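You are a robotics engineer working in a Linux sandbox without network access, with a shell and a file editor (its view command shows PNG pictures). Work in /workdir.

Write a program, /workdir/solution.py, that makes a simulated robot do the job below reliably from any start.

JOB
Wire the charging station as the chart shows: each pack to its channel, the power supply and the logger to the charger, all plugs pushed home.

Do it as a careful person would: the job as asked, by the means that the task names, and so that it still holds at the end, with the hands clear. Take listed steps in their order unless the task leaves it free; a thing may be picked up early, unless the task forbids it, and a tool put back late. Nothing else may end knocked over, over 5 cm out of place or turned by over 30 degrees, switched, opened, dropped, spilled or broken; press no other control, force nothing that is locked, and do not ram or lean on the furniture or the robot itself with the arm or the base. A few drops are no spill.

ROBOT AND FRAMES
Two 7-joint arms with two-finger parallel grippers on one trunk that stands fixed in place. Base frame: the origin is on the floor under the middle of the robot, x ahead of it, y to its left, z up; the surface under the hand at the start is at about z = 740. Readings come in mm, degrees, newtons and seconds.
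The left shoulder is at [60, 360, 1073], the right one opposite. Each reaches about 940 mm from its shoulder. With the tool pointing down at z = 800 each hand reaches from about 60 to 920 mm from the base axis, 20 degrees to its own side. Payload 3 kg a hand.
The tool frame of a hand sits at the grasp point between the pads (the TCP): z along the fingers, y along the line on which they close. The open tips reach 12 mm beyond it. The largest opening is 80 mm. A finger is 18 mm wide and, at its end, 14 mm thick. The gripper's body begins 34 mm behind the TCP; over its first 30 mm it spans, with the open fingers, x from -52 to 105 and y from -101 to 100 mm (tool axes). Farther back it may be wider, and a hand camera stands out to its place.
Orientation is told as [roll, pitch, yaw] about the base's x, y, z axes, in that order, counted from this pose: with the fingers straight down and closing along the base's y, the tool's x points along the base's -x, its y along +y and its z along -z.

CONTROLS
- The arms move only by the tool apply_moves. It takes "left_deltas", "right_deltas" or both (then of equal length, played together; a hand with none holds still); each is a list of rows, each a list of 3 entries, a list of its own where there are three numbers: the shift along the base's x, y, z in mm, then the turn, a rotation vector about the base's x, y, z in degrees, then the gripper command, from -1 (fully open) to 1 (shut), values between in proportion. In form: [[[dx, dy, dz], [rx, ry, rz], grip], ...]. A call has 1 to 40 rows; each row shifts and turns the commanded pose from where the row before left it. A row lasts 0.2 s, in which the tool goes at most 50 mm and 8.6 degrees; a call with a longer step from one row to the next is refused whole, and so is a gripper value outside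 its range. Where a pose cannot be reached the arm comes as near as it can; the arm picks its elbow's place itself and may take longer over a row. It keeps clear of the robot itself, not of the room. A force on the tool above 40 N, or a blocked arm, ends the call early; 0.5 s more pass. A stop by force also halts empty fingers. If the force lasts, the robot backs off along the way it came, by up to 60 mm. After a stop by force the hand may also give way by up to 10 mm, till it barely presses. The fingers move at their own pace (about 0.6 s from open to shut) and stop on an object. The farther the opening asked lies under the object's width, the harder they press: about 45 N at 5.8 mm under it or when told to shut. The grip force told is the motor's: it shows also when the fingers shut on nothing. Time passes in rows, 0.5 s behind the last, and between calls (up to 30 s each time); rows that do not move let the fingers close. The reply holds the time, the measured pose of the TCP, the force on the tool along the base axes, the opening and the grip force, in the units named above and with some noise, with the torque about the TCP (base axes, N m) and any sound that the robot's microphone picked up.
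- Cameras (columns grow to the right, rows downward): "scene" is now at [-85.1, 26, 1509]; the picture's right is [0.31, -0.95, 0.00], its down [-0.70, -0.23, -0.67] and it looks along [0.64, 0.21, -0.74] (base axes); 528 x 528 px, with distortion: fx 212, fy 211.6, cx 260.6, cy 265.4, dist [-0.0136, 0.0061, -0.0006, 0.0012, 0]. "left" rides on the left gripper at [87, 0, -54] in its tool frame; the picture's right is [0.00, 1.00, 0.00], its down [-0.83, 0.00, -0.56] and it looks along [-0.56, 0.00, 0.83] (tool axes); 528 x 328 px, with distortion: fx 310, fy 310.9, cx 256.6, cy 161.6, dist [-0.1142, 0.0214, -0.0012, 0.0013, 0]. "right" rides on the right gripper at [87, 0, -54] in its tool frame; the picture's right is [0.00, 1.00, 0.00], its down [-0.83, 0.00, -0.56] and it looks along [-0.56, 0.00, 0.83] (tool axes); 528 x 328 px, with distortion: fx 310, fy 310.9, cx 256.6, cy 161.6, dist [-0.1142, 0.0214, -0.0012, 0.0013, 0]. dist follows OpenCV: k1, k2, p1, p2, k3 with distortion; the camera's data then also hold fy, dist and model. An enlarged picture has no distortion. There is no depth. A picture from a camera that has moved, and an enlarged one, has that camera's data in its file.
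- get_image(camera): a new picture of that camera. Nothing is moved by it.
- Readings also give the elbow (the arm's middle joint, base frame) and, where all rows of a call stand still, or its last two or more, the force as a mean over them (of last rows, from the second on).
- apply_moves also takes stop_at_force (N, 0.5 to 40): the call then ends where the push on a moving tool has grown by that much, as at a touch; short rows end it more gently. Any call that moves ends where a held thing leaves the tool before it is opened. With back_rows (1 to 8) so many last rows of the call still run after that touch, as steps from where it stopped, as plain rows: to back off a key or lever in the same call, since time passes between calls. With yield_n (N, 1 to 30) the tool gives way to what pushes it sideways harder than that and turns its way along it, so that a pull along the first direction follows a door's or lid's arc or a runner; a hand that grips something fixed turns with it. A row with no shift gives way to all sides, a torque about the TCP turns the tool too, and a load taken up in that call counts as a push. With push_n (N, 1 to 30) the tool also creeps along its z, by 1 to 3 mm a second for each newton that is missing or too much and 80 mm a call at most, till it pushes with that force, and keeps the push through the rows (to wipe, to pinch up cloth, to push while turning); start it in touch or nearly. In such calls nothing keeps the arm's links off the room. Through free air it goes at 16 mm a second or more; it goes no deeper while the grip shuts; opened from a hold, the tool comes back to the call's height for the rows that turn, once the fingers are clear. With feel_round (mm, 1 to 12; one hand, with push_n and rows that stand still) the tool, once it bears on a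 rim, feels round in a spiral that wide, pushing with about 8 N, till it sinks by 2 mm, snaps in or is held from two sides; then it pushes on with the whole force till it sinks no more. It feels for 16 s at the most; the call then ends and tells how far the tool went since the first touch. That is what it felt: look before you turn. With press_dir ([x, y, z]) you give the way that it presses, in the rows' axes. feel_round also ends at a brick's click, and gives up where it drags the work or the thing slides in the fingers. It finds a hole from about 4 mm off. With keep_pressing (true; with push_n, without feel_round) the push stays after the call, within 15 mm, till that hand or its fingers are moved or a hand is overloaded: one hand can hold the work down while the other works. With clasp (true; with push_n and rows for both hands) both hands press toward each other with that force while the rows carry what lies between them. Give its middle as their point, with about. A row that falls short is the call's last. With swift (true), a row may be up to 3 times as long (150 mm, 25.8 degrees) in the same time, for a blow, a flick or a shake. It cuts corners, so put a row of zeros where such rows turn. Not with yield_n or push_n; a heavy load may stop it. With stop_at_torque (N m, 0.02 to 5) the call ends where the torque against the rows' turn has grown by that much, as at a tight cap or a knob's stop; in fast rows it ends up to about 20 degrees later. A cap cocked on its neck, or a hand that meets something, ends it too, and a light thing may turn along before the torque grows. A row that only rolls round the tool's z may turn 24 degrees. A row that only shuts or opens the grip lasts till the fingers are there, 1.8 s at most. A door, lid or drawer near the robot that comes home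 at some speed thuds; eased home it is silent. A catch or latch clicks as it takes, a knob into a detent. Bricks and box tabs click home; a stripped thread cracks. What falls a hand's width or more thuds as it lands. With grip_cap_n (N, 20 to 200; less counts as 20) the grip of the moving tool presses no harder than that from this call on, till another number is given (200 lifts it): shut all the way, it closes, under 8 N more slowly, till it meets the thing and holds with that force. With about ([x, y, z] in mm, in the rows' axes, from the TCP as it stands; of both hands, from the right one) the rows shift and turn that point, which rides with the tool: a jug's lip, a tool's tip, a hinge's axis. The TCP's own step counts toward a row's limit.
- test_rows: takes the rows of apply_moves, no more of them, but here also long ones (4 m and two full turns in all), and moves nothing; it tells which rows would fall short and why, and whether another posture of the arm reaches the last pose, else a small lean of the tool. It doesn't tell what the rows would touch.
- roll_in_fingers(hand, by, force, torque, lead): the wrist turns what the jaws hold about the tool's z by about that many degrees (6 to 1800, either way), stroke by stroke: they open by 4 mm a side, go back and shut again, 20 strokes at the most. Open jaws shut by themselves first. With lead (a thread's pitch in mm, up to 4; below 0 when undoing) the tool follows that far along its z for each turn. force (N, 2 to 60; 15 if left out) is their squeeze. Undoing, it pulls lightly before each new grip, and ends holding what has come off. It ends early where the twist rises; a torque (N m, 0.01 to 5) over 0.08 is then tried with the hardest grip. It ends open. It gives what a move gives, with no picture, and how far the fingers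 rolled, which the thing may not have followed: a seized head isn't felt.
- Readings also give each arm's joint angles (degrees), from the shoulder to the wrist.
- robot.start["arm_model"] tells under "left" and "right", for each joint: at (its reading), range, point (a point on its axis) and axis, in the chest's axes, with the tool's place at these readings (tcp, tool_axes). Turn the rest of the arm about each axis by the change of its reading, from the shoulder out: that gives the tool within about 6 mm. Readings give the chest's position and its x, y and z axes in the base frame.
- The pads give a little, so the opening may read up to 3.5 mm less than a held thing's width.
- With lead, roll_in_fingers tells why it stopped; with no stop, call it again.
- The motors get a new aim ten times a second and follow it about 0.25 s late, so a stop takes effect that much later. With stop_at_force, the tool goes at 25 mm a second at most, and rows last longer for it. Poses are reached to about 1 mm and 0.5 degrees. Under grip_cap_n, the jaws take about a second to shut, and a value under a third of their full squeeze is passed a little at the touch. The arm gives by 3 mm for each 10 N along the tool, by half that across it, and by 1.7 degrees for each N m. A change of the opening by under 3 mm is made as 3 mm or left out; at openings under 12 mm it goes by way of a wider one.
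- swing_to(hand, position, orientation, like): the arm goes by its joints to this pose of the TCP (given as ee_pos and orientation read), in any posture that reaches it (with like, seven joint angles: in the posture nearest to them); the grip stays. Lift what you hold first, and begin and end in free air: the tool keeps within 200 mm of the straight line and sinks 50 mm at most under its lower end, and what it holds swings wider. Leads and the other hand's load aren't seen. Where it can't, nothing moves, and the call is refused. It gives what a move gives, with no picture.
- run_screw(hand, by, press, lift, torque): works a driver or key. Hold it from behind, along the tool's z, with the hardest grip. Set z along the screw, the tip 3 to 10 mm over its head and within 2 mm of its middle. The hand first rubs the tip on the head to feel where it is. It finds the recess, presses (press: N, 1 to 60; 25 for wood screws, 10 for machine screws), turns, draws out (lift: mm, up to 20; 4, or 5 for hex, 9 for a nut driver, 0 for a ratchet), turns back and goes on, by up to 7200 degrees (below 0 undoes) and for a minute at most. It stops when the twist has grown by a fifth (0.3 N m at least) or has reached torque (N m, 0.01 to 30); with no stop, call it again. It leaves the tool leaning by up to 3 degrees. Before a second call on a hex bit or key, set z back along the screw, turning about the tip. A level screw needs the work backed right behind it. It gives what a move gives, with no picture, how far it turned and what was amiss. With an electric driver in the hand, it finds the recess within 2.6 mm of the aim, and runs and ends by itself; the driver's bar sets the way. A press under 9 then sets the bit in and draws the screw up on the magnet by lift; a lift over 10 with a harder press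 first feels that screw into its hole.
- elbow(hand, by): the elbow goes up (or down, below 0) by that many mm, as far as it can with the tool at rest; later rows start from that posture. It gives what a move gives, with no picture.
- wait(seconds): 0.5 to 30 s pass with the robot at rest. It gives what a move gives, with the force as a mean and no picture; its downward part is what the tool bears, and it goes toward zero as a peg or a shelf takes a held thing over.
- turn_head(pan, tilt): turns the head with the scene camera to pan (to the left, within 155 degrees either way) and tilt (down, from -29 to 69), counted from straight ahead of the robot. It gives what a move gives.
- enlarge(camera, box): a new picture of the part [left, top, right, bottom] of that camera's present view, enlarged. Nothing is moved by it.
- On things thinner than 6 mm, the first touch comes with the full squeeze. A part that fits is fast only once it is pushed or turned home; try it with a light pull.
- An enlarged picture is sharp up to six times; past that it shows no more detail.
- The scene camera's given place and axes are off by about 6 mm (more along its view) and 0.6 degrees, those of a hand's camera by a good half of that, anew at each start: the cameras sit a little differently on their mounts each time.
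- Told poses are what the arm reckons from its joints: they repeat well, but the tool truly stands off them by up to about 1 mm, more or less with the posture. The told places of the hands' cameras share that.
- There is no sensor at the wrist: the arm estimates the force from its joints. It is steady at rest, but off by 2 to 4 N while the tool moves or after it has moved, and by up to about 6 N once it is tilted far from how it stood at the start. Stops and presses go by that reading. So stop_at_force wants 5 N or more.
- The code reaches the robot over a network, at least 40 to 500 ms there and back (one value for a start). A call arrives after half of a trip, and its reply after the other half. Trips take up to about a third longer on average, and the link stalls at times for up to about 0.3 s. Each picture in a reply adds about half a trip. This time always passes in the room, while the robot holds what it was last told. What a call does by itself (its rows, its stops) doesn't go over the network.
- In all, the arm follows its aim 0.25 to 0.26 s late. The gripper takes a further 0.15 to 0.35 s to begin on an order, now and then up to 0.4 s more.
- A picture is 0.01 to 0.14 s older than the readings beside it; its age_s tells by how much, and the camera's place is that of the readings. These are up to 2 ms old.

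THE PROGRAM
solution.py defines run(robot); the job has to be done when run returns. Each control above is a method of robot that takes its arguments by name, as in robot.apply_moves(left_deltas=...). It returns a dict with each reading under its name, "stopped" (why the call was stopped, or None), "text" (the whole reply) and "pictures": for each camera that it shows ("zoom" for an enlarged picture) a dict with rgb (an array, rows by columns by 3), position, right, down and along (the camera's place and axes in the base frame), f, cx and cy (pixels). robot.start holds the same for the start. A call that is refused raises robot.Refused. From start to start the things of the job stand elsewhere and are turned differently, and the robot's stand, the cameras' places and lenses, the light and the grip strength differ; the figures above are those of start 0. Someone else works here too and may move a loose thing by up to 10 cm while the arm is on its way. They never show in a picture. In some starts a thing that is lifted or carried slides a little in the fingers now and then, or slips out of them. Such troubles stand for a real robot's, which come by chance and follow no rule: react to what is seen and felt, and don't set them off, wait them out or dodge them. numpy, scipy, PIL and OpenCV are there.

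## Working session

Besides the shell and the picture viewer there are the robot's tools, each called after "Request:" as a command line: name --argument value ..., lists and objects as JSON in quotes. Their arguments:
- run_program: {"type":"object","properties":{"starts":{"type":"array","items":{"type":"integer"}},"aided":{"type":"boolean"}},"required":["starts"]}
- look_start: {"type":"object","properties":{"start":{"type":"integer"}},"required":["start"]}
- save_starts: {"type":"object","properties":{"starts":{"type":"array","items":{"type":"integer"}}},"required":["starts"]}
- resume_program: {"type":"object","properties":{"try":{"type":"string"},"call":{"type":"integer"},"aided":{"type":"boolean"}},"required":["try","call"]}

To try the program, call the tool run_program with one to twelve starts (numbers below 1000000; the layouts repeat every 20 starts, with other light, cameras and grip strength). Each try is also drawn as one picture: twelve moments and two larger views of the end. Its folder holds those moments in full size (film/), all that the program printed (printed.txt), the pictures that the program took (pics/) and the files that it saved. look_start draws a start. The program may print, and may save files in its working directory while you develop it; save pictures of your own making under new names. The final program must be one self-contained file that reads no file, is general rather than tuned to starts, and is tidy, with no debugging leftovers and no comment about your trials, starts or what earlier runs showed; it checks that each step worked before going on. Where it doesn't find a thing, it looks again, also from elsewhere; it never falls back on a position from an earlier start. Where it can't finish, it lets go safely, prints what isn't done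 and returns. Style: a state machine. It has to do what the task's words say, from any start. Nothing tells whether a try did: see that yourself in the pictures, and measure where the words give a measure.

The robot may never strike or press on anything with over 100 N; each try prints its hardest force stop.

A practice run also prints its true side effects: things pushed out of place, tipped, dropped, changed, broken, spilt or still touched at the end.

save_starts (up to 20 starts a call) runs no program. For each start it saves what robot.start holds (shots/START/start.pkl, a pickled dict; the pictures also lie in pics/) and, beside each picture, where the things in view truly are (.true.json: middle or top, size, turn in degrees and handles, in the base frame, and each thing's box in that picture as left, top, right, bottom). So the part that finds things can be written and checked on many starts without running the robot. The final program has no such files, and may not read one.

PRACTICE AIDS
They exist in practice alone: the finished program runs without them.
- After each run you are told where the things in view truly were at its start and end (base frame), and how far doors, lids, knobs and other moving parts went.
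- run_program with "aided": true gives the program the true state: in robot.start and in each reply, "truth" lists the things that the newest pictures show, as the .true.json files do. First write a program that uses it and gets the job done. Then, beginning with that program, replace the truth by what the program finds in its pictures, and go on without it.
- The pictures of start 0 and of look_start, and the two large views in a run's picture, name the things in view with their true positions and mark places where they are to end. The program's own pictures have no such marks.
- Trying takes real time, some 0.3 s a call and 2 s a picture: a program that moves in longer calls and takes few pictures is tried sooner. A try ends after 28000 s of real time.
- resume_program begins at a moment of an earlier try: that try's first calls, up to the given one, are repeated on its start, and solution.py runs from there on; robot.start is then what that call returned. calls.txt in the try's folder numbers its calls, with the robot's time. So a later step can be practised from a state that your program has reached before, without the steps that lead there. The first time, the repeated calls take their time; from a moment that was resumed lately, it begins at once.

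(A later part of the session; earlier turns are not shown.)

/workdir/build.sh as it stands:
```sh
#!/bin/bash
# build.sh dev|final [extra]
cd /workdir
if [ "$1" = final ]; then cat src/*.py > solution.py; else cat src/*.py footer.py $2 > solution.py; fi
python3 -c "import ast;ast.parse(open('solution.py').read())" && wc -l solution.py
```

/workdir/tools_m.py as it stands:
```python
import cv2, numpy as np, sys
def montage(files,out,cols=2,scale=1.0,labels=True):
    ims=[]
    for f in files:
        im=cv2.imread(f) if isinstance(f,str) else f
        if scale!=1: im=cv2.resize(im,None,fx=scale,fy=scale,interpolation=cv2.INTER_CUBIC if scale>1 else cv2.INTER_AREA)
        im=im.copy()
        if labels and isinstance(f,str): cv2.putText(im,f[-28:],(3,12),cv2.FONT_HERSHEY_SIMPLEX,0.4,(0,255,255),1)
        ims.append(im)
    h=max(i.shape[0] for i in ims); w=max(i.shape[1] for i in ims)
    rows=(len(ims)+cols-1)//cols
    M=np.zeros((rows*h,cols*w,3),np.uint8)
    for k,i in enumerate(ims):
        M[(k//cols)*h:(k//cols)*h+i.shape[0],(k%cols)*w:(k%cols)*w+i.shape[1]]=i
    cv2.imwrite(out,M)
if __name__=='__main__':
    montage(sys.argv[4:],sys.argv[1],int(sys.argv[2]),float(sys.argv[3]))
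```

```bash
cd /workdir; cat src/f_robot.py footer.py
```

```text
# --------------------------------------------------------------------------
# The robot
# --------------------------------------------------------------------------
class Setback(Exception):
    """A step did not work out."""


class Link:
    """The robot, with its latest readings and the sounds that it has heard."""

    def __init__(self, robot):
        self.robot, self.readings, self.sounds = robot, robot.start, []

    def call(self, control, **arguments):
        try:
            reply = getattr(self.robot, control)(**arguments)
        except self.robot.Refused as refusal:
            raise Setback(f'{control} was refused: {refusal}')
        if 'left_ee_pos' in reply:
            self.readings = reply
        self.sounds += [line for line in reply['text'].splitlines() if line.startswith('heard')]
        return reply

    def heard(self, sound):
        """How often this sound was heard since it was last asked for."""
        count = sum(line.count(sound) for line in self.sounds)
        self.sounds = [line.replace(sound, '') for line in self.sounds]
        return count

    def picture(self, camera, box=None):
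        reply = self.call('enlarge', camera=camera, box=box) if box else self.call('get_image', camera=camera)
        return View(reply['pictures']['zoom' if box else camera])


class Arm:
    """One arm with its hand and camera. Poses are those of the hand in the station's frame."""

    def __init__(self, link, side):
        self.link, self.side = link, side
        self.frame = level_pose([0, 0, 0, 0])       # the station as this arm reckons it
        self.mount = None                           # correction of its camera's place
        self.opening = 80.0

    def reading(self, name):
        return self.link.readings[f'{self.side}_{name}']

    @property
    def told_pose(self):
        return Pose(self.reading('ee_pos'), turn(*self.reading('orientation')[::-1]))

    @property
    def pose(self):
        return self.frame.inverse() @ self.told_pose

    def reach(self, pose):
        """How far this pose lies within the arm's outer and inner limits."""
        told = self.frame @ pose
        wrist = told([0, 0, 207]) - SHOULDER[self.side]
        along = wrist @ told.axes
        return min(719.4 - np.hypot(along[2], norm(along[:2]) - 88), norm(wrist[:2]) - 300)

    def rows(self, poses, step):
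        rows, now, grip = [], self.told_pose, float(np.clip(1 - self.opening / 40, -1, 1))
        for pose in poses:
            goal = self.frame @ pose
            shift = goal.pos - now.pos
            spin = Rotation.from_matrix(goal.axes @ now.axes.T).as_rotvec(degrees=True)
            count = int(max(norm(shift) / step, norm(spin) / 7.5)) + 1
            rows += [[(shift / count).tolist(), (spin / count).tolist(), grip]] * count
            now = goal
        return rows + [[[0, 0, 0], [0, 0, 0], grip]]

    def play(self, rows, **options):
        """Run rows; returns whether they were stopped."""
        for first in range(0, len(rows), 40):
            if self.link.call('apply_moves', **{f'{self.side}_deltas': rows[first:first + 40]}, **options)['stopped']:
                return True
        return False

    def move(self, *poses, step=45.0, **options):
        """Go through the poses and make sure that the last one is reached."""
        self.play(self.rows(poses, step), **options)
        miss = poses[-1].inverse() @ self.pose
        if norm(miss.pos) > 4 or Rotation.from_matrix(miss.axes).magnitude() > 0.06:
            raise Setback(f'the {self.side} hand did not get there')

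    def feel(self, *poses, force, step=5.0):
        """Go through the poses until the hand touches something; returns whether it did."""
        return self.play(self.rows(poses, step), stop_at_force=force)

    def grip(self, opening):
        """Open or shut the fingers; returns the width that they come to."""
        self.opening = opening
        self.play(self.rows([], 1) * 2)
        return self.reading('width')

    def look(self, box=None):
        return self.link.picture(self.side, box).seen_from(self.frame, self.mount)

    def above(self, z):
        pose = self.pose
        return pose.shifted([0, 0, max(z - pose.pos[2], 0)])

    def parking(self):
        return self.frame.inverse() @ Pose(PARKING[self.side], np.eye(3))

    @property
    def parked(self):
        return norm(self.told_pose.pos - PARKING[self.side]) < 15

    def park(self):
        """Rise straight out of the cords, and get out of the head camera's sight."""
        if self.pose.pos[2] < CLEAR_Z - 10:
            self.play(self.rows([self.above(CLEAR_Z)], 18))
        if not self.parked:
            self.play(self.rows([self.above(CLEAR_Z + 30), self.parking()], 45))
        if not self.parked:
            self.move(self.parking())




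# ======================= development harness =======================
import pickle, time as _time
np.set_printoptions(precision=1, suppress=True, linewidth=200)
_LOG = []
import builtins as _b
_F = []
def print(*a, **k):
    if not _F: _F.append(open('log.txt', 'w'))
    _b.print(*a, file=_F[0], flush=True)
    if a and str(a[0]).startswith(('Not done', 'All twelve', 'Could not', 'SUMMARY')): _b.print(*a)
_N = [0]
class _Proxy:
    def __init__(s, robot): s._r = robot; s.start = robot.start; s.Refused = robot.Refused; s.n = 0; s.truth = []
    def __getattr__(s, name):
        def call(**kw):
            s.n += 1
            if s.n > 900: raise RuntimeError('call limit')
            try: r = getattr(s._r, name)(**kw)
            except s._r.Refused as e:
                print('   REFUSED', e); raise
            if 'pictures' in r and r['pictures']: s.truth = r.get('truth', [])
            if name == 'apply_moves':
                h = 'left' if 'left_deltas' in kw else 'right'; arm = _JOB[0].arms[h == 'right']; p = arm.frame.inverse() @ Pose(r[h + '_ee_pos'], turn(*r[h + '_orientation'][::-1]))
                extra = [x for x in r['text'].split('\n') if not x.startswith(('t:', 'left_', 'right_', 'chest', 'head')) and 'joints allow' not in x]
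                print(f'   c{s.n} t{r["t"]} {h[0]} n{len(kw[h + "_deltas"])}', p.pos, 'y%.0f p%.1f' % (p.yaw, p.pitch), 'w', r[h + '_width'], 'F', r[h + '_wrist_force'], {k: v for k, v in kw.items() if 'deltas' not in k and k != 'press_dir'} or '', (r['stopped'] or '')[:90], extra or '')
            return r
        return call
_JOB = [None]
_STATES = {}
def _pp(p): return p and (p.pos, p.axes)
def _save(name, im, q=88):
    cv2.imwrite(name + '.jpg', np.ascontiguousarray(np.clip(im, 0, 255).astype(np.uint8)[:, :, ::-1]), [cv2.IMWRITE_JPEG_QUALITY, q])
def _im(x, gain=1): return np.ascontiguousarray(np.clip(x * gain, 0, 255).astype(np.uint8))
def _poly(im, uv, c, closed=False): cv2.polylines(im, [np.round(uv).astype(np.int32)], closed, c, 1)
def _hull(im, uv, c): cv2.polylines(im, [cv2.convexHull(np.round(uv).astype(np.int32))], True, c, 1)
def _name(p): n = _JOB[0].plugs.index(p); return f'{n // 2}{"ab"[n % 2]}'
def _tag(): return 'd%03d' % _JOB[0].link.robot.n
def _wrap_state(name):
    f = getattr(Job, name)
    def g(self):
        t = _time.process_time()
        print(f'{name.upper()} @c{self.link.robot.n}')
        try: return f(self)
        finally:
            if name == 'choose': _draw_choice(self)
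            if name == 'calibrate': a = self.grasp.arm; print('   frame', a.frame.pos, a.frame.yaw, 'mount', a.mount and a.mount.pos)
            if _time.process_time() - t > 6: print('   cpu %.1f' % (_time.process_time() - t))
    setattr(Job, name, g)
def _draw_choice(job):
    if job.table is None: return
    T = job.table; im = _im(T.rgb); g = job.grasp
    if g and g.way is Way.PRESS and g.plug.firm: return print(f'    -> - {g.plug.kind} SECURE goal {g.plug.goal} {g.arm.side} cost 0')
    _STATES[job.link.robot.n] = dict(plugs=[dict(kind=p.kind, pose=_pp(p.pose), seen=p.seen, socket=p.socket, goal=p.goal, whole=p.whole, handled=p.handled, mate=job.plugs.index(p.mate)) for p in job.plugs], frame=_pp(job.frame), mount=_pp(job.mount), arms=[(_pp(a.frame), _pp(a.mount)) for a in job.arms], cam=T.camera.pos)
    cols = [(0, 0, 255), (0, 200, 255), (255, 0, 255), (0, 160, 0), (120, 60, 255), (0, 255, 0)]
    for n, lead in enumerate((a, b) for a, b in itertools.combinations(job.plugs, 2) if a.mate is b):
        for m, p in enumerate(lead):
            if p.seen:
                _hull(im, T.project(p.pose(plug_corners(p.kind))), cols[n])
                u = T.project(p.pose([30, 0, 0]) if p.socket is None else p.pose([-30, 12, -25])); cv2.putText(im, _name(p) + ('C' if bool(p.beneath) else ''), (int(u[0]) - 8, int(u[1])), 0, 0.4, cols[n], 1)
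            if p.cord is not None and (m == 0 or not p.whole): _poly(im, T.project(p.cord), cols[n])
    g = job.grasp
    print('   ', ' '.join(f'{n // 2}{"ab"[n % 2]}:' + (f'S{p.socket}' + '?' * (not p.firm) if p.socket is not None else '(%.0f,%.0f,%.0f)' % (*p.pose.pos[:2], p.pose.yaw) if p.seen else 'UNSEEN') + '!' * (not p.whole) + 'C' * bool(p.beneath) + ('' if job.plugs[n ^ 1] is p.mate else '=' + _name(p.mate)) for n, p in enumerate(job.plugs)))
    if g and (g.way is Way.UNPLUG or not all(p.firm for p in job.plugs)):
        n = job.plugs.index(g.plug)
        print(f'    -> {n // 2}{"ab"[n % 2]} {g.plug.kind} {g.way.name} goal {g.plug.goal} {g.arm.side} cost %.1f' % g.cost, g.pose.pos, 'yaw %.0f tilt %.0f open %.0f' % (g.pose.yaw, -g.pose.pitch, g.opening), g.end.pos if g.end else '', 'SLIDE' * (g.slide is not None), 'ENTRY %s' % g.entry if g.entry is not None else '')
        for s in (-1, 1): _hull(im, T.project(g.pose(grid((-9, 9), (s * g.opening / 2, s * (g.opening / 2 + 14)), [-12]))), (255, 255, 255))
        if g.entry is not None: _hull(im, T.project(g.pose.shifted(g.entry)(grid((-9, 9), (-14, 14), [-12]))), (255, 255, 0))
        if g.end: _poly(im, T.project([g.pose.pos * [1, 1, 0], g.end.pos * [1, 1, 0]]), (255, 255, 255))
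    cv2.putText(im, _tag() + (' ' + g.way.name if g else ''), (5, 390), 0, 0.6, (255, 255, 0), 1)
    _save(_tag() + '_survey', im)
for _s in State:
    if _s is not State.DONE: _wrap_state(_s.name.lower())
_gauge = gauge_plug
def gauge_plug(view, kind, expected):
    p, q = _gauge(view, kind, expected)
    job = _JOB[0]; im = _im(view.rgb.astype(np.float32), 1.4)
    for c, w, m, a in plug_parts(kind, 0.5)[:2]: _hull(im, view.project(p(m)), (0, 255, 255))
    w = job.grasp.arm.told_pose @ p
    T = [t for t in job.link.robot.truth if 'plug' in t['name'] and norm(np.array(t['centre']) - w.pos) < 15]
    print('    gauge', kind, 'exp', expected.pos, '%.1f' % expected.pitch, 'got', p.pos, '%.1f' % p.pitch, 'q %.1f' % q, *(('err', w.pos - T[0]['centre'], 'pitch %.1f' % w.pitch, T[0].get('tilt')) if T else ()))
    _save(_tag() + '_gauge', im); return p, q
_loc = locate_plug
def locate_plug(maps, kind, old, sight):
    p = _loc(maps, kind, old, sight); ims = []
    for m in maps:
        im = _im(m.rgb, 1.3); ims.append(im)
        _hull(im, m.project((p or old)(plug_corners(kind))), (0, 255, 255) if p else (255, 0, 255))
    _save(_tag() + '_near', np.hstack(ims))
    if p: print('    near', kind, p.pos, '%.0f' % p.yaw, 'shift', (p.pos - old.pos)[:2], '%.0f' % wrap(p.yaw - old.yaw), 'q 1', 'RAISED pitch %.0f z %.0f' % (p.pitch, p.pos[2]) if p.pos[2] != 6 else '')
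    return p
_fs = fit_station
def fit_station(views, frame, spread, pads=(), **kw):
    r = _fs(views, frame, spread, pads, **kw)
    print('    fit_station from', frame.pos, 'to', r[0].pos, '%.2f' % r[0].yaw, 'mount', r[1].pos, Rotation.from_matrix(r[1].axes).as_rotvec(degrees=True) * 10, 'pads', len(pads), 'sightings', [k for _, k, _ in r[2]])
    return r
def run(robot):
    _JOB[0] = job = Job(_Proxy(robot))
    try:
        _EXTRA(job) if '_EXTRA' in globals() else job.run()
    finally:
        pickle.dump(_STATES, open('states.pkl', 'wb'))

_push = Job.push_home
def _push_home(self, seat):
    r = _push(self, seat); p = self.grasp.arm.pose
    print('    push', self.grasp.plug.kind, self.grasp.plug.goal, self.grasp.arm.side, 'OK' if r else 'FAILED', 'dev', p.pos - seat.pos)
    return r
Job.push_home = _push_home
_rank = rank_plugs
def rank_plugs(leads, pairs):
    r = _rank(leads, pairs); P = _JOB[0].plugs
    print('    rank', ' '.join(f'{P.index(p) // 2}{"ab"[P.index(p) % 2]}>{g[p]}:%.1f' % t for t, p, g in r[:6]))
    return r
```

```bash
cd /workdir; cat src/g_job.py
```

```text
# --------------------------------------------------------------------------
# The job
# --------------------------------------------------------------------------
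class State(enum.Enum):
    FIND_STATION = enum.auto()
    READ_CHART = enum.auto()
    SURVEY = enum.auto()
    CHOOSE = enum.auto()
    CALIBRATE = enum.auto()
    APPROACH = enum.auto()
    TAKE = enum.auto()
    GAUGE = enum.auto()
    INSERT = enum.auto()
    RELEASE = enum.auto()
    LAY_DOWN = enum.auto()
    PINCH = enum.auto()
    PULL = enum.auto()
    PRESS = enum.auto()
    UNPLUG = enum.auto()
    RECOVER = enum.auto()
    FINISH = enum.auto()
    DONE = enum.auto()


class Job:
    """The state machine: each state has a method of its name that returns the next state."""
    MOST_STEPS = 900
    TABLE_MAP = ((-380, 20), (-480, 450), 1.0)
    HEAD_POSES = ((20, 45), (-15, 45), (55, 45), (20, 25), (-50, 45), (20, 62))

    def __init__(self, robot):
        self.link = Link(robot)
        self.arms = [Arm(self.link, side) for side in PARKING]
        self.frame = self.mount = self.scene = self.pack_colours = self.table = self.grasp = None
        self.partner = {}       # for each socket, the one that it is to be joined to
        self.plugs = [Plug(kind) for kind in sorted(SOCKET_KIND, reverse=True)]
        for first, second in zip(self.plugs[::2], self.plugs[1::2]):
            join(first, second)
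        self.head_poses = iter(self.HEAD_POSES)
        self.pops = 0           # plugs heard to come out and not yet found
        self.fruitless_looks = 0
        self.setbacks_in_a_row = 0

    def run(self):
        state = State.FIND_STATION
        for step in itertools.count():
            if state is State.DONE:
                return
            if step > self.MOST_STEPS and state is State.CHOOSE or self.setbacks_in_a_row > 2 * MOST_TRIES:
                state = State.FINISH
            try:
                state = getattr(self, state.name.lower())()
            except Setback as setback:
                print(f'{state.name}: {setback}')
                self.setbacks_in_a_row += 1
                state = State.RECOVER

    # ---- getting to know the place ----

    def find_station(self):
        for arm in self.arms:
            arm.park()
        self.scene = self.link.picture('scene')
        frame, scores = search_station(self.scene, grid(range(400, 1050, 14), range(-600, 700, 14), range(-12, 13, 4)), [(3, 3, 0.8)])
        if scores.max(1).min() > 0.25:
            self.frame, self.mount = frame, None
            views = self.scene_tiles()
            for view in views:
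                frame, _ = search_station(view, np.r_[frame.pos[:2], frame.yaw] + grid(*[range(-30, 31, 3)] * 2, [0]), [])
            self.frame, self.mount, sightings = fit_station(views, frame, (6, 0.6))
            scores = sum(pack_scores(view, np.array([[*self.frame.pos[:2], self.frame.yaw]]))[0] for view in views)
            self.pack_colours = [list(PACK_HUES)[n] for n in scores.argmax(1)]
            if len({k for _, k, _ in sightings}) >= 8 and len(set(self.pack_colours)) == len(PACKS):
                for arm in self.arms:
                    arm.frame = self.frame
                return State.READ_CHART
        return self.look_elsewhere('the station')

    def read_chart(self):
        scene = self.scene.seen_from(self.frame, self.mount)
        for radius in (270, 340, 220):
            view = self.link.picture('scene', scene.box_round(np.mean(CHART_CORNERS, 0), radius))
            colours = read_chart(view.seen_from(self.frame, self.mount))
            if colours:
                packs = [PACKS[self.pack_colours.index(colour)] for colour in colours]
                for device, port in [*zip(packs, CHANNELS), (SUPPLY, DC_IN), (LOGGER, LOG)]:
                    self.partner.update({device: port, port: device})
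                print('The chart gives channels 1 to 4 to:', ', '.join(colours))
                return State.SURVEY
        return self.look_elsewhere('the chart')

    def look_elsewhere(self, missing):
        pan, tilt = next(self.head_poses, (None, None))
        if pan is None:
            print(f'Could not make out {missing}.')
            return State.FINISH
        self.link.call('turn_head', pan=pan, tilt=tilt)
        return State.FIND_STATION

    def scene_tiles(self):
        scene = self.scene.seen_from(self.frame, self.mount)
        return [self.link.picture('scene', scene.box_round(np.array([-150.0, y, 0]), 255)) for y in (200, -200)]

    def calibrate(self):
        """Find where the hand's camera sits, from its own finger pads, and where the sockets are for this arm."""
        arm = self.grasp.arm
        outward = 1 if arm.side == 'left' else -1
        pads = []
        for n, y in enumerate((230, 230, 140, 140, 310, 310)):
            arm.opening = (80, 30)[n % 2]
            arm.move(Pose([-200, outward * y, 75], turn()))
            opening = arm.grip(arm.opening)
            view = self.link.picture(arm.side, [84, 216, 444, 328])
            corners = [find_pad(view.seen_from(arm.told_pose), side, opening) for side in (-1, 1)]
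            pads += [(view, arm.told_pose, *corner) for corner in corners if corner]
            if len(pads) >= 4:
                break
        else:
            raise Setback('the finger pads were not found')
        arm.opening = 80
        views, frame = [], arm.frame
        for x, y, z in ((-70, 195, 100), (-42, 250, 82), (-42, 90, 82), (-42, -70, 82), (-42, -230, 82)):
            pose = Pose([x, outward * y, z], turn(0, -TILT))
            if arm.reach(pose) < 5:
                break
            arm.move(pose)
            views.append(self.link.picture(arm.side))
            if len(views) == 1:
                around = np.r_[frame.pos[:2], frame.yaw] + grid(range(-45, 46, 3), range(-45, 46, 3), [0])
                arm.frame, _ = search_station(views[0], around, [(0.75, 0.75, 0)])
        frame, mount, sightings = fit_station(views, arm.frame, (3, 0.35), pads)
        if len(sightings) < 2 * len(views) + 1 or norm(frame.pos - self.frame.pos) > 50:
            arm.frame = self.frame
            raise Setback('the sockets were not found')
        arm.frame, arm.mount = frame, mount
        return State.APPROACH

    # ---- deciding ----

    def survey(self):
        """Look the table over: with the head's camera, or from a hand if that showed nothing to do."""
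        for arm in self.arms:
            arm.park()
        viewpoint = self.fruitless_looks % 4
        if viewpoint < 2:
            self.table = TableMap([view.seen_from(self.frame, self.mount) for view in self.scene_tiles()], *self.TABLE_MAP)
        else:
            arm = self.arms[viewpoint - 2]
            arm.move(Pose([-220, 130 if arm.side == 'left' else -130, 300], turn(0, 10)))
            self.table = TableMap([arm.look()], *self.TABLE_MAP, bulky=self.table.bulky)
            arm.park()
        for kind in PLUG_SIZE:
            match_plugs(self.table, [plug for plug in self.plugs if plug.kind == kind])
        sort_layers(self.table, self.plugs)
        raise_cords(self.table, self.plugs)
        pops = self.link.heard('pop')
        self.pops += pops
        for plug in self.plugs:
            plug.firm = plug.socket is not None and (not self.pops or plug.firm and not pops)
        return State.CHOOSE

    def choose(self):
        """Pick the next plug: one that may have come out, a misplaced one, a loose one, or one to press once more."""
        seated = [plug for plug in self.plugs if plug.socket is not None]
        doubtful = [plug for plug in seated if not plug.firm and len(plug.tries) < 3]
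        wrong = misplaced(self.plugs, self.partner)
        unpressed = [plug for plug in seated if not plug.pressed and len(plug.tries) < 3]
        if doubtful:
            self.grasp = self.seated_grasp(max(doubtful, key=lambda plug: plug.doubt), Way.PRESS)
        elif wrong:
            self.grasp = self.seated_grasp(min(wrong, key=lambda plug: len(plug.tries) - (plug.socket in CHANNELS)), Way.UNPLUG)
        elif len(seated) < len(self.plugs):
            self.pops *= not all(plug.firm for plug in seated)
            self.grasp = plan_next(self.table, self.plugs, self.partner, self.arms)
        elif unpressed:
            self.grasp = self.seated_grasp(max(unpressed, key=lambda plug: plug.socket), Way.PRESS)
        else:
            return State.FINISH
        if self.grasp is None:
            self.fruitless_looks += 1
            return State.SURVEY if self.fruitless_looks < 5 else State.FINISH
        self.fruitless_looks = 0
        self.grasp.plug.tries.append(self.grasp)
        for arm in self.arms:
            if arm is not self.grasp.arm:
                arm.park()
        return State.APPROACH if self.grasp.arm.mount else State.CALIBRATE

    def seated_grasp(self, plug, way):
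        pose = plug.pose @ Pose([-11, 0, 6], turn(0, -TILT))
        neighbour = np.sort(abs(SOCKET_Y - SOCKET_Y[plug.socket]))[1]
        grasp = Grasp(plug, way, 0, pose, min(neighbour - FINGER, PLUG_SIZE[plug.kind][3] + 18))
        grasp.arm = max(self.arms, key=lambda arm: min(arm.reach(pose), 40) + (not arm.parked))
        return grasp

    # ---- taking a plug ----

    def approach(self):
        """Hover over the plug and see, from two sides, how it lies now."""
        grasp, arm, plug = self.grasp, self.grasp.arm, self.grasp.plug
        arm.opening = grasp.opening
        hover = grasp.pose.shifted([0, 0, HOVER_Z - grasp.pose.pos[2]])
        if plug.socket is not None:
            arm.move(arm.above(HOVER_Z), hover)
            return State.PRESS if grasp.way is Way.PRESS else State.UNPLUG
        x, y, _ = grasp.pose.pos
        area = (x - 65, x + 65), (y - 65, y + 65), 0.4
        maps = []
        if grasp.way is not Way.PULL:
            asides = [Pose(hover.pos + [-back, 0, 10], turn(grasp.pose.yaw + angle, -8)) for back in (0, 20) for angle in (-42, 42)]
            arm.play(arm.rows([max(asides, key=lambda pose: min(arm.reach(pose), 20) - 0.1 * abs(pose.yaw))], 45))
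            maps.append(TableMap([arm.look()], *area))
        arm.move(arm.above(HOVER_Z), hover)
        maps.append(TableMap([arm.look()], *area))
        if grasp.way is Way.PULL:
            shift = maps[0].centre_on_cord(plug.kind, grasp.pose.shifted(-grasp.across * grasp.pose.axes[:, 1]))
            if shift is None:
                raise Setback(f'the cord of the {plug.kind} plug is not where it was')
            grasp.pose = grasp.pose.shifted(shift)
            return State.PINCH
        pose = locate_plug(maps, plug.kind, plug.pose, self.table.camera.pos - plug.pose.pos)
        if pose is None:
            raise Setback(f'the {plug.kind} plug is not where it was')
        grasp.follow(pose)
        return State.TAKE

    def part_cords(self, level):
        """Come down to a level beside the grasp with shut fingers, and push the raised cords out of the way."""
        grasp, arm = self.grasp, self.grasp.arm
        low = with_tips_at(grasp.pose, level)
        entry = low.shifted(grasp.entry)
        arm.grip(0)
        if arm.feel(entry.shifted([0, 0, HOVER_Z - 10 - low.pos[2]]), entry, entry, low, force=8):
            raise Setback('the fingers did not get down between the cords')
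        arm.grip(grasp.opening)

    def shut_on(self, width):
        """Shut the fingers, and make sure that they are down and hold one thing of about this width."""
        grasp, arm, plug = self.grasp, self.grasp.arm, self.grasp.plug
        for other in self.plugs:
            other.pressed = False
        plug.handled = plug.mate.handled = True
        if arm.pose.pos[2] > grasp.pose.pos[2] + 5:
            raise Setback(f'something is in the way of the {plug.kind} plug')
        if not 1 < arm.grip(0) < width + 1.2:
            raise Setback(f'the fingers did not get a clean hold of the {plug.kind} lead')

    def take(self):
        grasp, arm, plug = self.grasp, self.grasp.arm, self.grasp.plug
        if grasp.entry is not None:
            self.part_cords(plug.pose(plug_corners(plug.kind))[:, 2].max() + SWEEP_Z - PLUG_HEIGHT)
        over = grasp.pose.shifted([0, 0, min(arm.pose.pos[2] - grasp.pose.pos[2], 45)])
        if arm.feel(over, grasp.pose, force=8):
            arm.play(arm.rows([arm.pose.shifted([0, 0, 0.8])], 1))
        grasp.hold = grasp.hold.shifted((grasp.pose.pos - arm.pose.pos)[2] * grasp.pose.axes[2])
        self.shut_on(PLUG_SIZE[plug.kind][3])
        if grasp.slide is not None:
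            self.draw(arm.pose.shifted(grasp.slide + [0, 0, 4]))
        return State.GAUGE if grasp.way is Way.PLUG_IN and self.holds_squarely() else State.LAY_DOWN

    def draw(self, end):
        """Draw what the hand holds along the table, gently; ease off where a cord of a seated plug comes taut."""
        arm = self.grasp.arm
        arm.play(arm.rows([arm.pose.shifted([0, 0, 3])], 2))
        start = arm.above(end.pos[2])
        if arm.feel(start, end, force=6, step=1.6):
            back = start.pos - arm.pose.pos
            arm.play(arm.rows([arm.pose.shifted(back * 18 / max(norm(back), 18))], 5))

    def holds_squarely(self):
        return -2.6 < self.grasp.arm.reading('width') - PLUG_SIZE[self.grasp.plug.kind][3] < 0.6

    def carry(self, pose):
        """Lift the plug, clear of the station, and bring the hand to a pose."""
        arm = self.grasp.arm
        if self.grasp.crowded:
            self.grasp.crowded = False
            arm.move(arm.above(CLEAR_Z), step=18)
        lifted = arm.above(CARRY_Z)
        arm.move(arm.above(CARRY_Z - 20), lifted.shifted([min(-55 - lifted.pos[0], 0), 0, 0]), pose, step=22)
        if arm.reading('width') < 1:
            raise Setback(f'the {self.grasp.plug.kind} plug slipped out')

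    # ---- plugging it in ----

    def gauge(self):
        """See how the plug sits in the fingers. Black and white show best against the bare table."""
        grasp, arm, plug = self.grasp, self.grasp.arm, self.grasp.plug
        if plug.kind == 'yellow':
            self.carry(Pose([-55, SOCKET_Y[plug.goal], CARRY_Z], turn(0, -grasp.hold.pitch)))
        else:
            self.carry(Pose([-140, np.clip(SOCKET_Y[plug.goal], -290, 290), CARRY_Z], turn()))
        view = self.link.picture(arm.side, [185, 208, 335, 328]).seen_from(arm.told_pose, arm.mount)
        grasp.hold, outline = gauge_plug(view, plug.kind, grasp.hold)
        finger_gap = PLUG_SIZE[plug.kind][1] - grasp.hold.inverse()([9, 0, -FINGER_TIP])[0]
        fit = (outline > LEAST_OUTLINE[plug.kind] and self.holds_squarely() and finger_gap > 1
               and 4 < grasp.hold.pitch < 35 and arm.reach(self.seat_pose()) > 0)
        return State.INSERT if fit else State.LAY_DOWN

    def seat_pose(self):
        """The hand's pose when the plug that it holds is home."""
        hold, plug = self.grasp.hold, self.grasp.plug
        tilt = np.clip(hold.pitch, 10, 30)
        seat = seated_pose(plug.goal)
        nose = [PLUG_SIZE[plug.kind][2] - 2, 0, 0]
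        return Pose(seat(nose) - turn(0, -tilt) @ hold(nose), turn(0, -tilt))

    def insert(self):
        arm, plug = self.grasp.arm, self.grasp.plug
        seat = self.seat_pose()
        _, shoulder, tip, _ = PLUG_SIZE[plug.kind]
        before = seat.shifted([shoulder - tip - 5, 0, 0])
        arm.move(before.shifted([-20, 0, 16]), before.shifted([-8, 0, 0]), before, step=14)
        if arm.reading('width') < 1:
            raise Setback(f'the {plug.kind} plug slipped out')
        if self.push_home(seat):
            return State.RELEASE
        arm.move(arm.pose.shifted([-18, 0, 0]), step=4)
        self.grasp.misses += 1
        return State.GAUGE if self.grasp.misses < 2 else State.LAY_DOWN

    def push_home(self, seat):
        """Push straight; if the plug bears on the rim, feel for the hole. True once it has snapped in."""
        arm = self.grasp.arm
        self.link.heard('snap')
        arm.feel(seat.shifted([-6, 0, 0]), seat.shifted([12, 0, 0]), force=24, step=1.3)
        if self.link.heard('snap'):
            return True
        if arm.pose.pos[0] < seat.pos[0] - 4.5:
            arm.play(arm.rows([], 1) * 10, push_n=28, press_dir=arm.frame.axes[:, 0].tolist(), feel_round=4)
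            if self.link.heard('snap'):
                return True
        if arm.pose.pos[0] > seat.pos[0] - 6:
            arm.feel(arm.pose.shifted([16, 0, 0]), force=34, step=1.0)
        return self.link.heard('snap')

    def release(self):
        arm, plug = self.grasp.arm, self.grasp.plug
        arm.grip(PLUG_SIZE[plug.kind][3] + 8)
        plug.socket, plug.pose, plug.tries = plug.goal, seated_pose(plug.goal), []
        only_pressed, plug.firm, plug.pressed = plug.firm, True, True
        self.setbacks_in_a_row = 0
        arm.move(arm.pose.shifted([-2, 0, 25]), arm.above(HOVER_Z).shifted([-4, 0, 0]))
        return State.CHOOSE if only_pressed and not all(other.pressed for other in self.plugs) else State.SURVEY

    def straddle(self):
        """Lower the open fingers round a seated plug. It may sit askew, so that a finger lands on it."""
        grasp, arm = self.grasp, self.grasp.arm
        for across in (0, 3, -3):
            pose = grasp.pose.shifted([0, across, 0])
            arm.move(pose.shifted([0, 0, 19]), step=12)
            arm.feel(pose, force=6, step=2.5)
            if arm.pose.pos[2] < pose.pos[2] + 2:
                return
            arm.move(arm.above(pose.pos[2] + 19), step=12)
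        raise Setback(f'the fingers did not get round the seated {grasp.plug.kind} plug')

    def press(self):
        """Push a plug home once more. One that may have come out has to snap in to be trusted."""
        arm, plug = self.grasp.arm, self.grasp.plug
        self.straddle()
        arm.grip(0)
        if self.holds_squarely():
            self.link.heard('snap')
            arm.feel(arm.pose.shifted([16, 0, 0]), force=20, step=1.5)
            if plug.firm or self.link.heard('snap'):
                self.pops = max(self.pops - (not plug.firm), 0)
                return State.RELEASE
            self.pops += self.link.heard('pop')
            seat = arm.pose
            arm.move(seat.shifted([-8, 0, 0]), step=2)
            was_home = self.link.heard('pop')
            if was_home and self.push_home(seat):
                return State.RELEASE
            self.pops += was_home
        elif arm.reading('width') > 6:
            raise Setback(f'the fingers did not get a clean hold of a {plug.kind} plug')
        self.pops = max(self.pops - 1, 0)
        plug.socket, plug.firm, plug.handled = None, False, True
        if not self.holds_squarely():
            raise Setback(f'a {plug.kind} plug has come out')
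        return State.GAUGE

    def unplug(self):
        arm, plug = self.grasp.arm, self.grasp.plug
        self.straddle()
        self.shut_on(PLUG_SIZE[plug.kind][3])
        self.pops += self.link.heard('pop')
        arm.move(arm.pose.shifted([-22, 0, 0]), step=2)
        self.link.heard('pop')
        plug.socket, plug.firm = None, False
        return State.LAY_DOWN

    # ---- making a plug easier to take ----

    def lay_down(self):
        """Lay the plug down in the open. One that is held on its side is tipped out of the fingers, to roll over."""
        grasp, arm, plug = self.grasp, self.grasp.arm, self.grasp.plug
        if grasp.end is None:
            plug.pose = arm.pose @ grasp.hold
            _, spot = find_spot(Obstacles(self.table, self.plugs, plug), plug, arm, self.arms)
            grasp.end = Pose(spot, np.eye(3)) @ grasp.hold.inverse()
        end = Pose(grasp.end.pos, turn(grasp.end.yaw, np.clip(grasp.end.pitch, -24, 10)))
        end = end.shifted([0, 0, max(tip_drop(end.pitch) - end.pos[2], 0) + 1.5])
        self.carry(end.shifted([0, 0, CARRY_Z - end.pos[2]]))
        width = arm.reading('width')
        if plug.kind != 'black' and abs(width - PLUG_HEIGHT) < 1.6:
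            arm.feel(Pose([*end.pos[:2], 42], turn(end.yaw, 0, 30 * (-1) ** len(plug.tries))), force=8)
            arm.grip(width + 24)
        else:
            arm.feel(end, force=8)
            arm.grip(width + 10)
        plug.pose = Pose([*end(grasp.hold.pos)[:2], PLUG_HEIGHT / 2], turn((end @ grasp.hold).yaw))
        return State.SURVEY

    def pinch(self):
        """Take the cord behind a plug."""
        grasp, arm = self.grasp, self.grasp.arm
        low = grasp.pose.shifted([0, 0, 5])
        if grasp.entry is not None:
            self.part_cords(SWEEP_Z)
        arm.feel(low.shifted([0, 0, min(arm.pose.pos[2] - low.pos[2], 40)]), low, force=8)
        arm.feel(grasp.pose.shifted([0, 0, -5]), force=6, step=1)
        self.shut_on(4 * CORD_RADIUS)
        return State.PULL

    def pull(self):
        grasp, arm, plug = self.grasp, self.grasp.arm, self.grasp.plug
        self.draw(grasp.end.shifted([0, 0, 8]))
        plug.pose = plug.pose.shifted((arm.pose.pos - grasp.pose.pos) * [1, 1, 0])
        arm.grip(13)
        return State.SURVEY

    # ---- trouble, and the end ----

    def let_go(self):
        """Set down whatever a hand holds, open it and bring both hands clear."""
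        for arm in self.arms:
            if arm.opening == 0 and arm.reading('width') > 1 and arm.pose.pos[2] > 25:
                back = arm.pose.shifted([min(-60 - arm.pose.pos[0], 0), 0, 0])
                arm.feel(back, force=15)
                arm.feel(arm.pose.shifted([0, 0, 19 - arm.pose.pos[2]]), force=8)
            if arm.opening == 0:
                arm.grip(max(arm.reading('width') + 10, 24))
            arm.park()

    def recover(self):
        self.let_go()
        return State.SURVEY if self.partner else State.FIND_STATION

    def finish(self):
        try:
            self.let_go()
        except Setback as setback:
            print(f'The hands could not be parked: {setback}')
        home = {plug.socket for plug in set(self.plugs) - set(misplaced(self.plugs, self.partner)) if plug.firm}
        empty = [SOCKET_NAMES[k] for k in range(len(SOCKET_Y)) if k not in home]
        print('Not done: the right plug is not home in ' + ', '.join(empty) if empty else 'All twelve plugs are home.')
        return State.DONE


def run(robot):
    Job(robot).run()
```

```bash
cd /workdir; ./build.sh dev; cp solution.py old/sol_016.py; cp -r src old/src_v4; cat show.py; ls runs | tail -12
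```

```text
1997 solution.py
import sys,re,glob,os,cv2,numpy as np
from tools_m import montage
def brief(d):
    out=[];cur='';swapped=False
    for l in open(d+'/log.txt'):
        l=l.rstrip()
        m=re.match(r'CHOOSE @c(\d+)',l)
        if m:
            if cur: out.append(cur)
            cur='c'+m[1]; continue
        if l.startswith('    -> '):
            t=l.split(); cur+=' %s %s %s>%s %s %s'%(t[1],t[2][0],t[3],t[5],t[6][0],t[8])+(' SLIDE' if 'SLIDE' in l else '')+(' ENTRY' if 'ENTRY' in l else '')
        elif l.startswith('    push'): cur+=' |'+('ok' if ' OK' in l else 'MISS'+l[l.index('['):])
        elif 'RAISED' in l: cur+=' ('+l[l.index('pitch'):]+')'
        elif l.startswith('LAY_DOWN @') : cur+=' |laydown'
        elif re.match(r'[A-Z_]+: ',l): cur+=' |'+l
        elif l.startswith('   c') and 'pop' in l: cur+=' |POP@'+l.split()[0]
        elif l.startswith('   c') and 'thud' in l: cur+=' |THUD@'+l.split()[0]
        elif l.startswith('   c') and 'feel_round' in l: cur+=' |feel'
        elif l.startswith('    0a:') and '=' in l and not swapped: swapped=True; cur+=' (REPAIRED)'
        elif 'UNSEEN' in l: cur+=' (unseen %s)'%','.join(re.findall(r'(\d[ab]):UNSEEN',l))
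        elif l.startswith(('Not done','All twelve','Could')): cur+=' |'+l
    out.append(cur); return out
if __name__=='__main__':
    d=glob.glob('runs/'+sys.argv[1].replace('_','_start'))[0]
    if len(sys.argv)==2: print('\n'.join(l for l in brief(d) if 'SECURE' not in l or '|' in l))
    else:
        fs=[f'{d}/d{int(n):03d}_survey.jpg' if n.isdigit() else f'{d}/{n}' for n in sys.argv[2:]]
        montage(fs,'tmp/m.png',2,0.9 if len(fs)>2 else 1.0,False)
013_start46
013_start47
013_start50
014_start40
014_start41
014_start44
014_start48
014_start49
014_start51
014_start52
014_start53
015_start44
```

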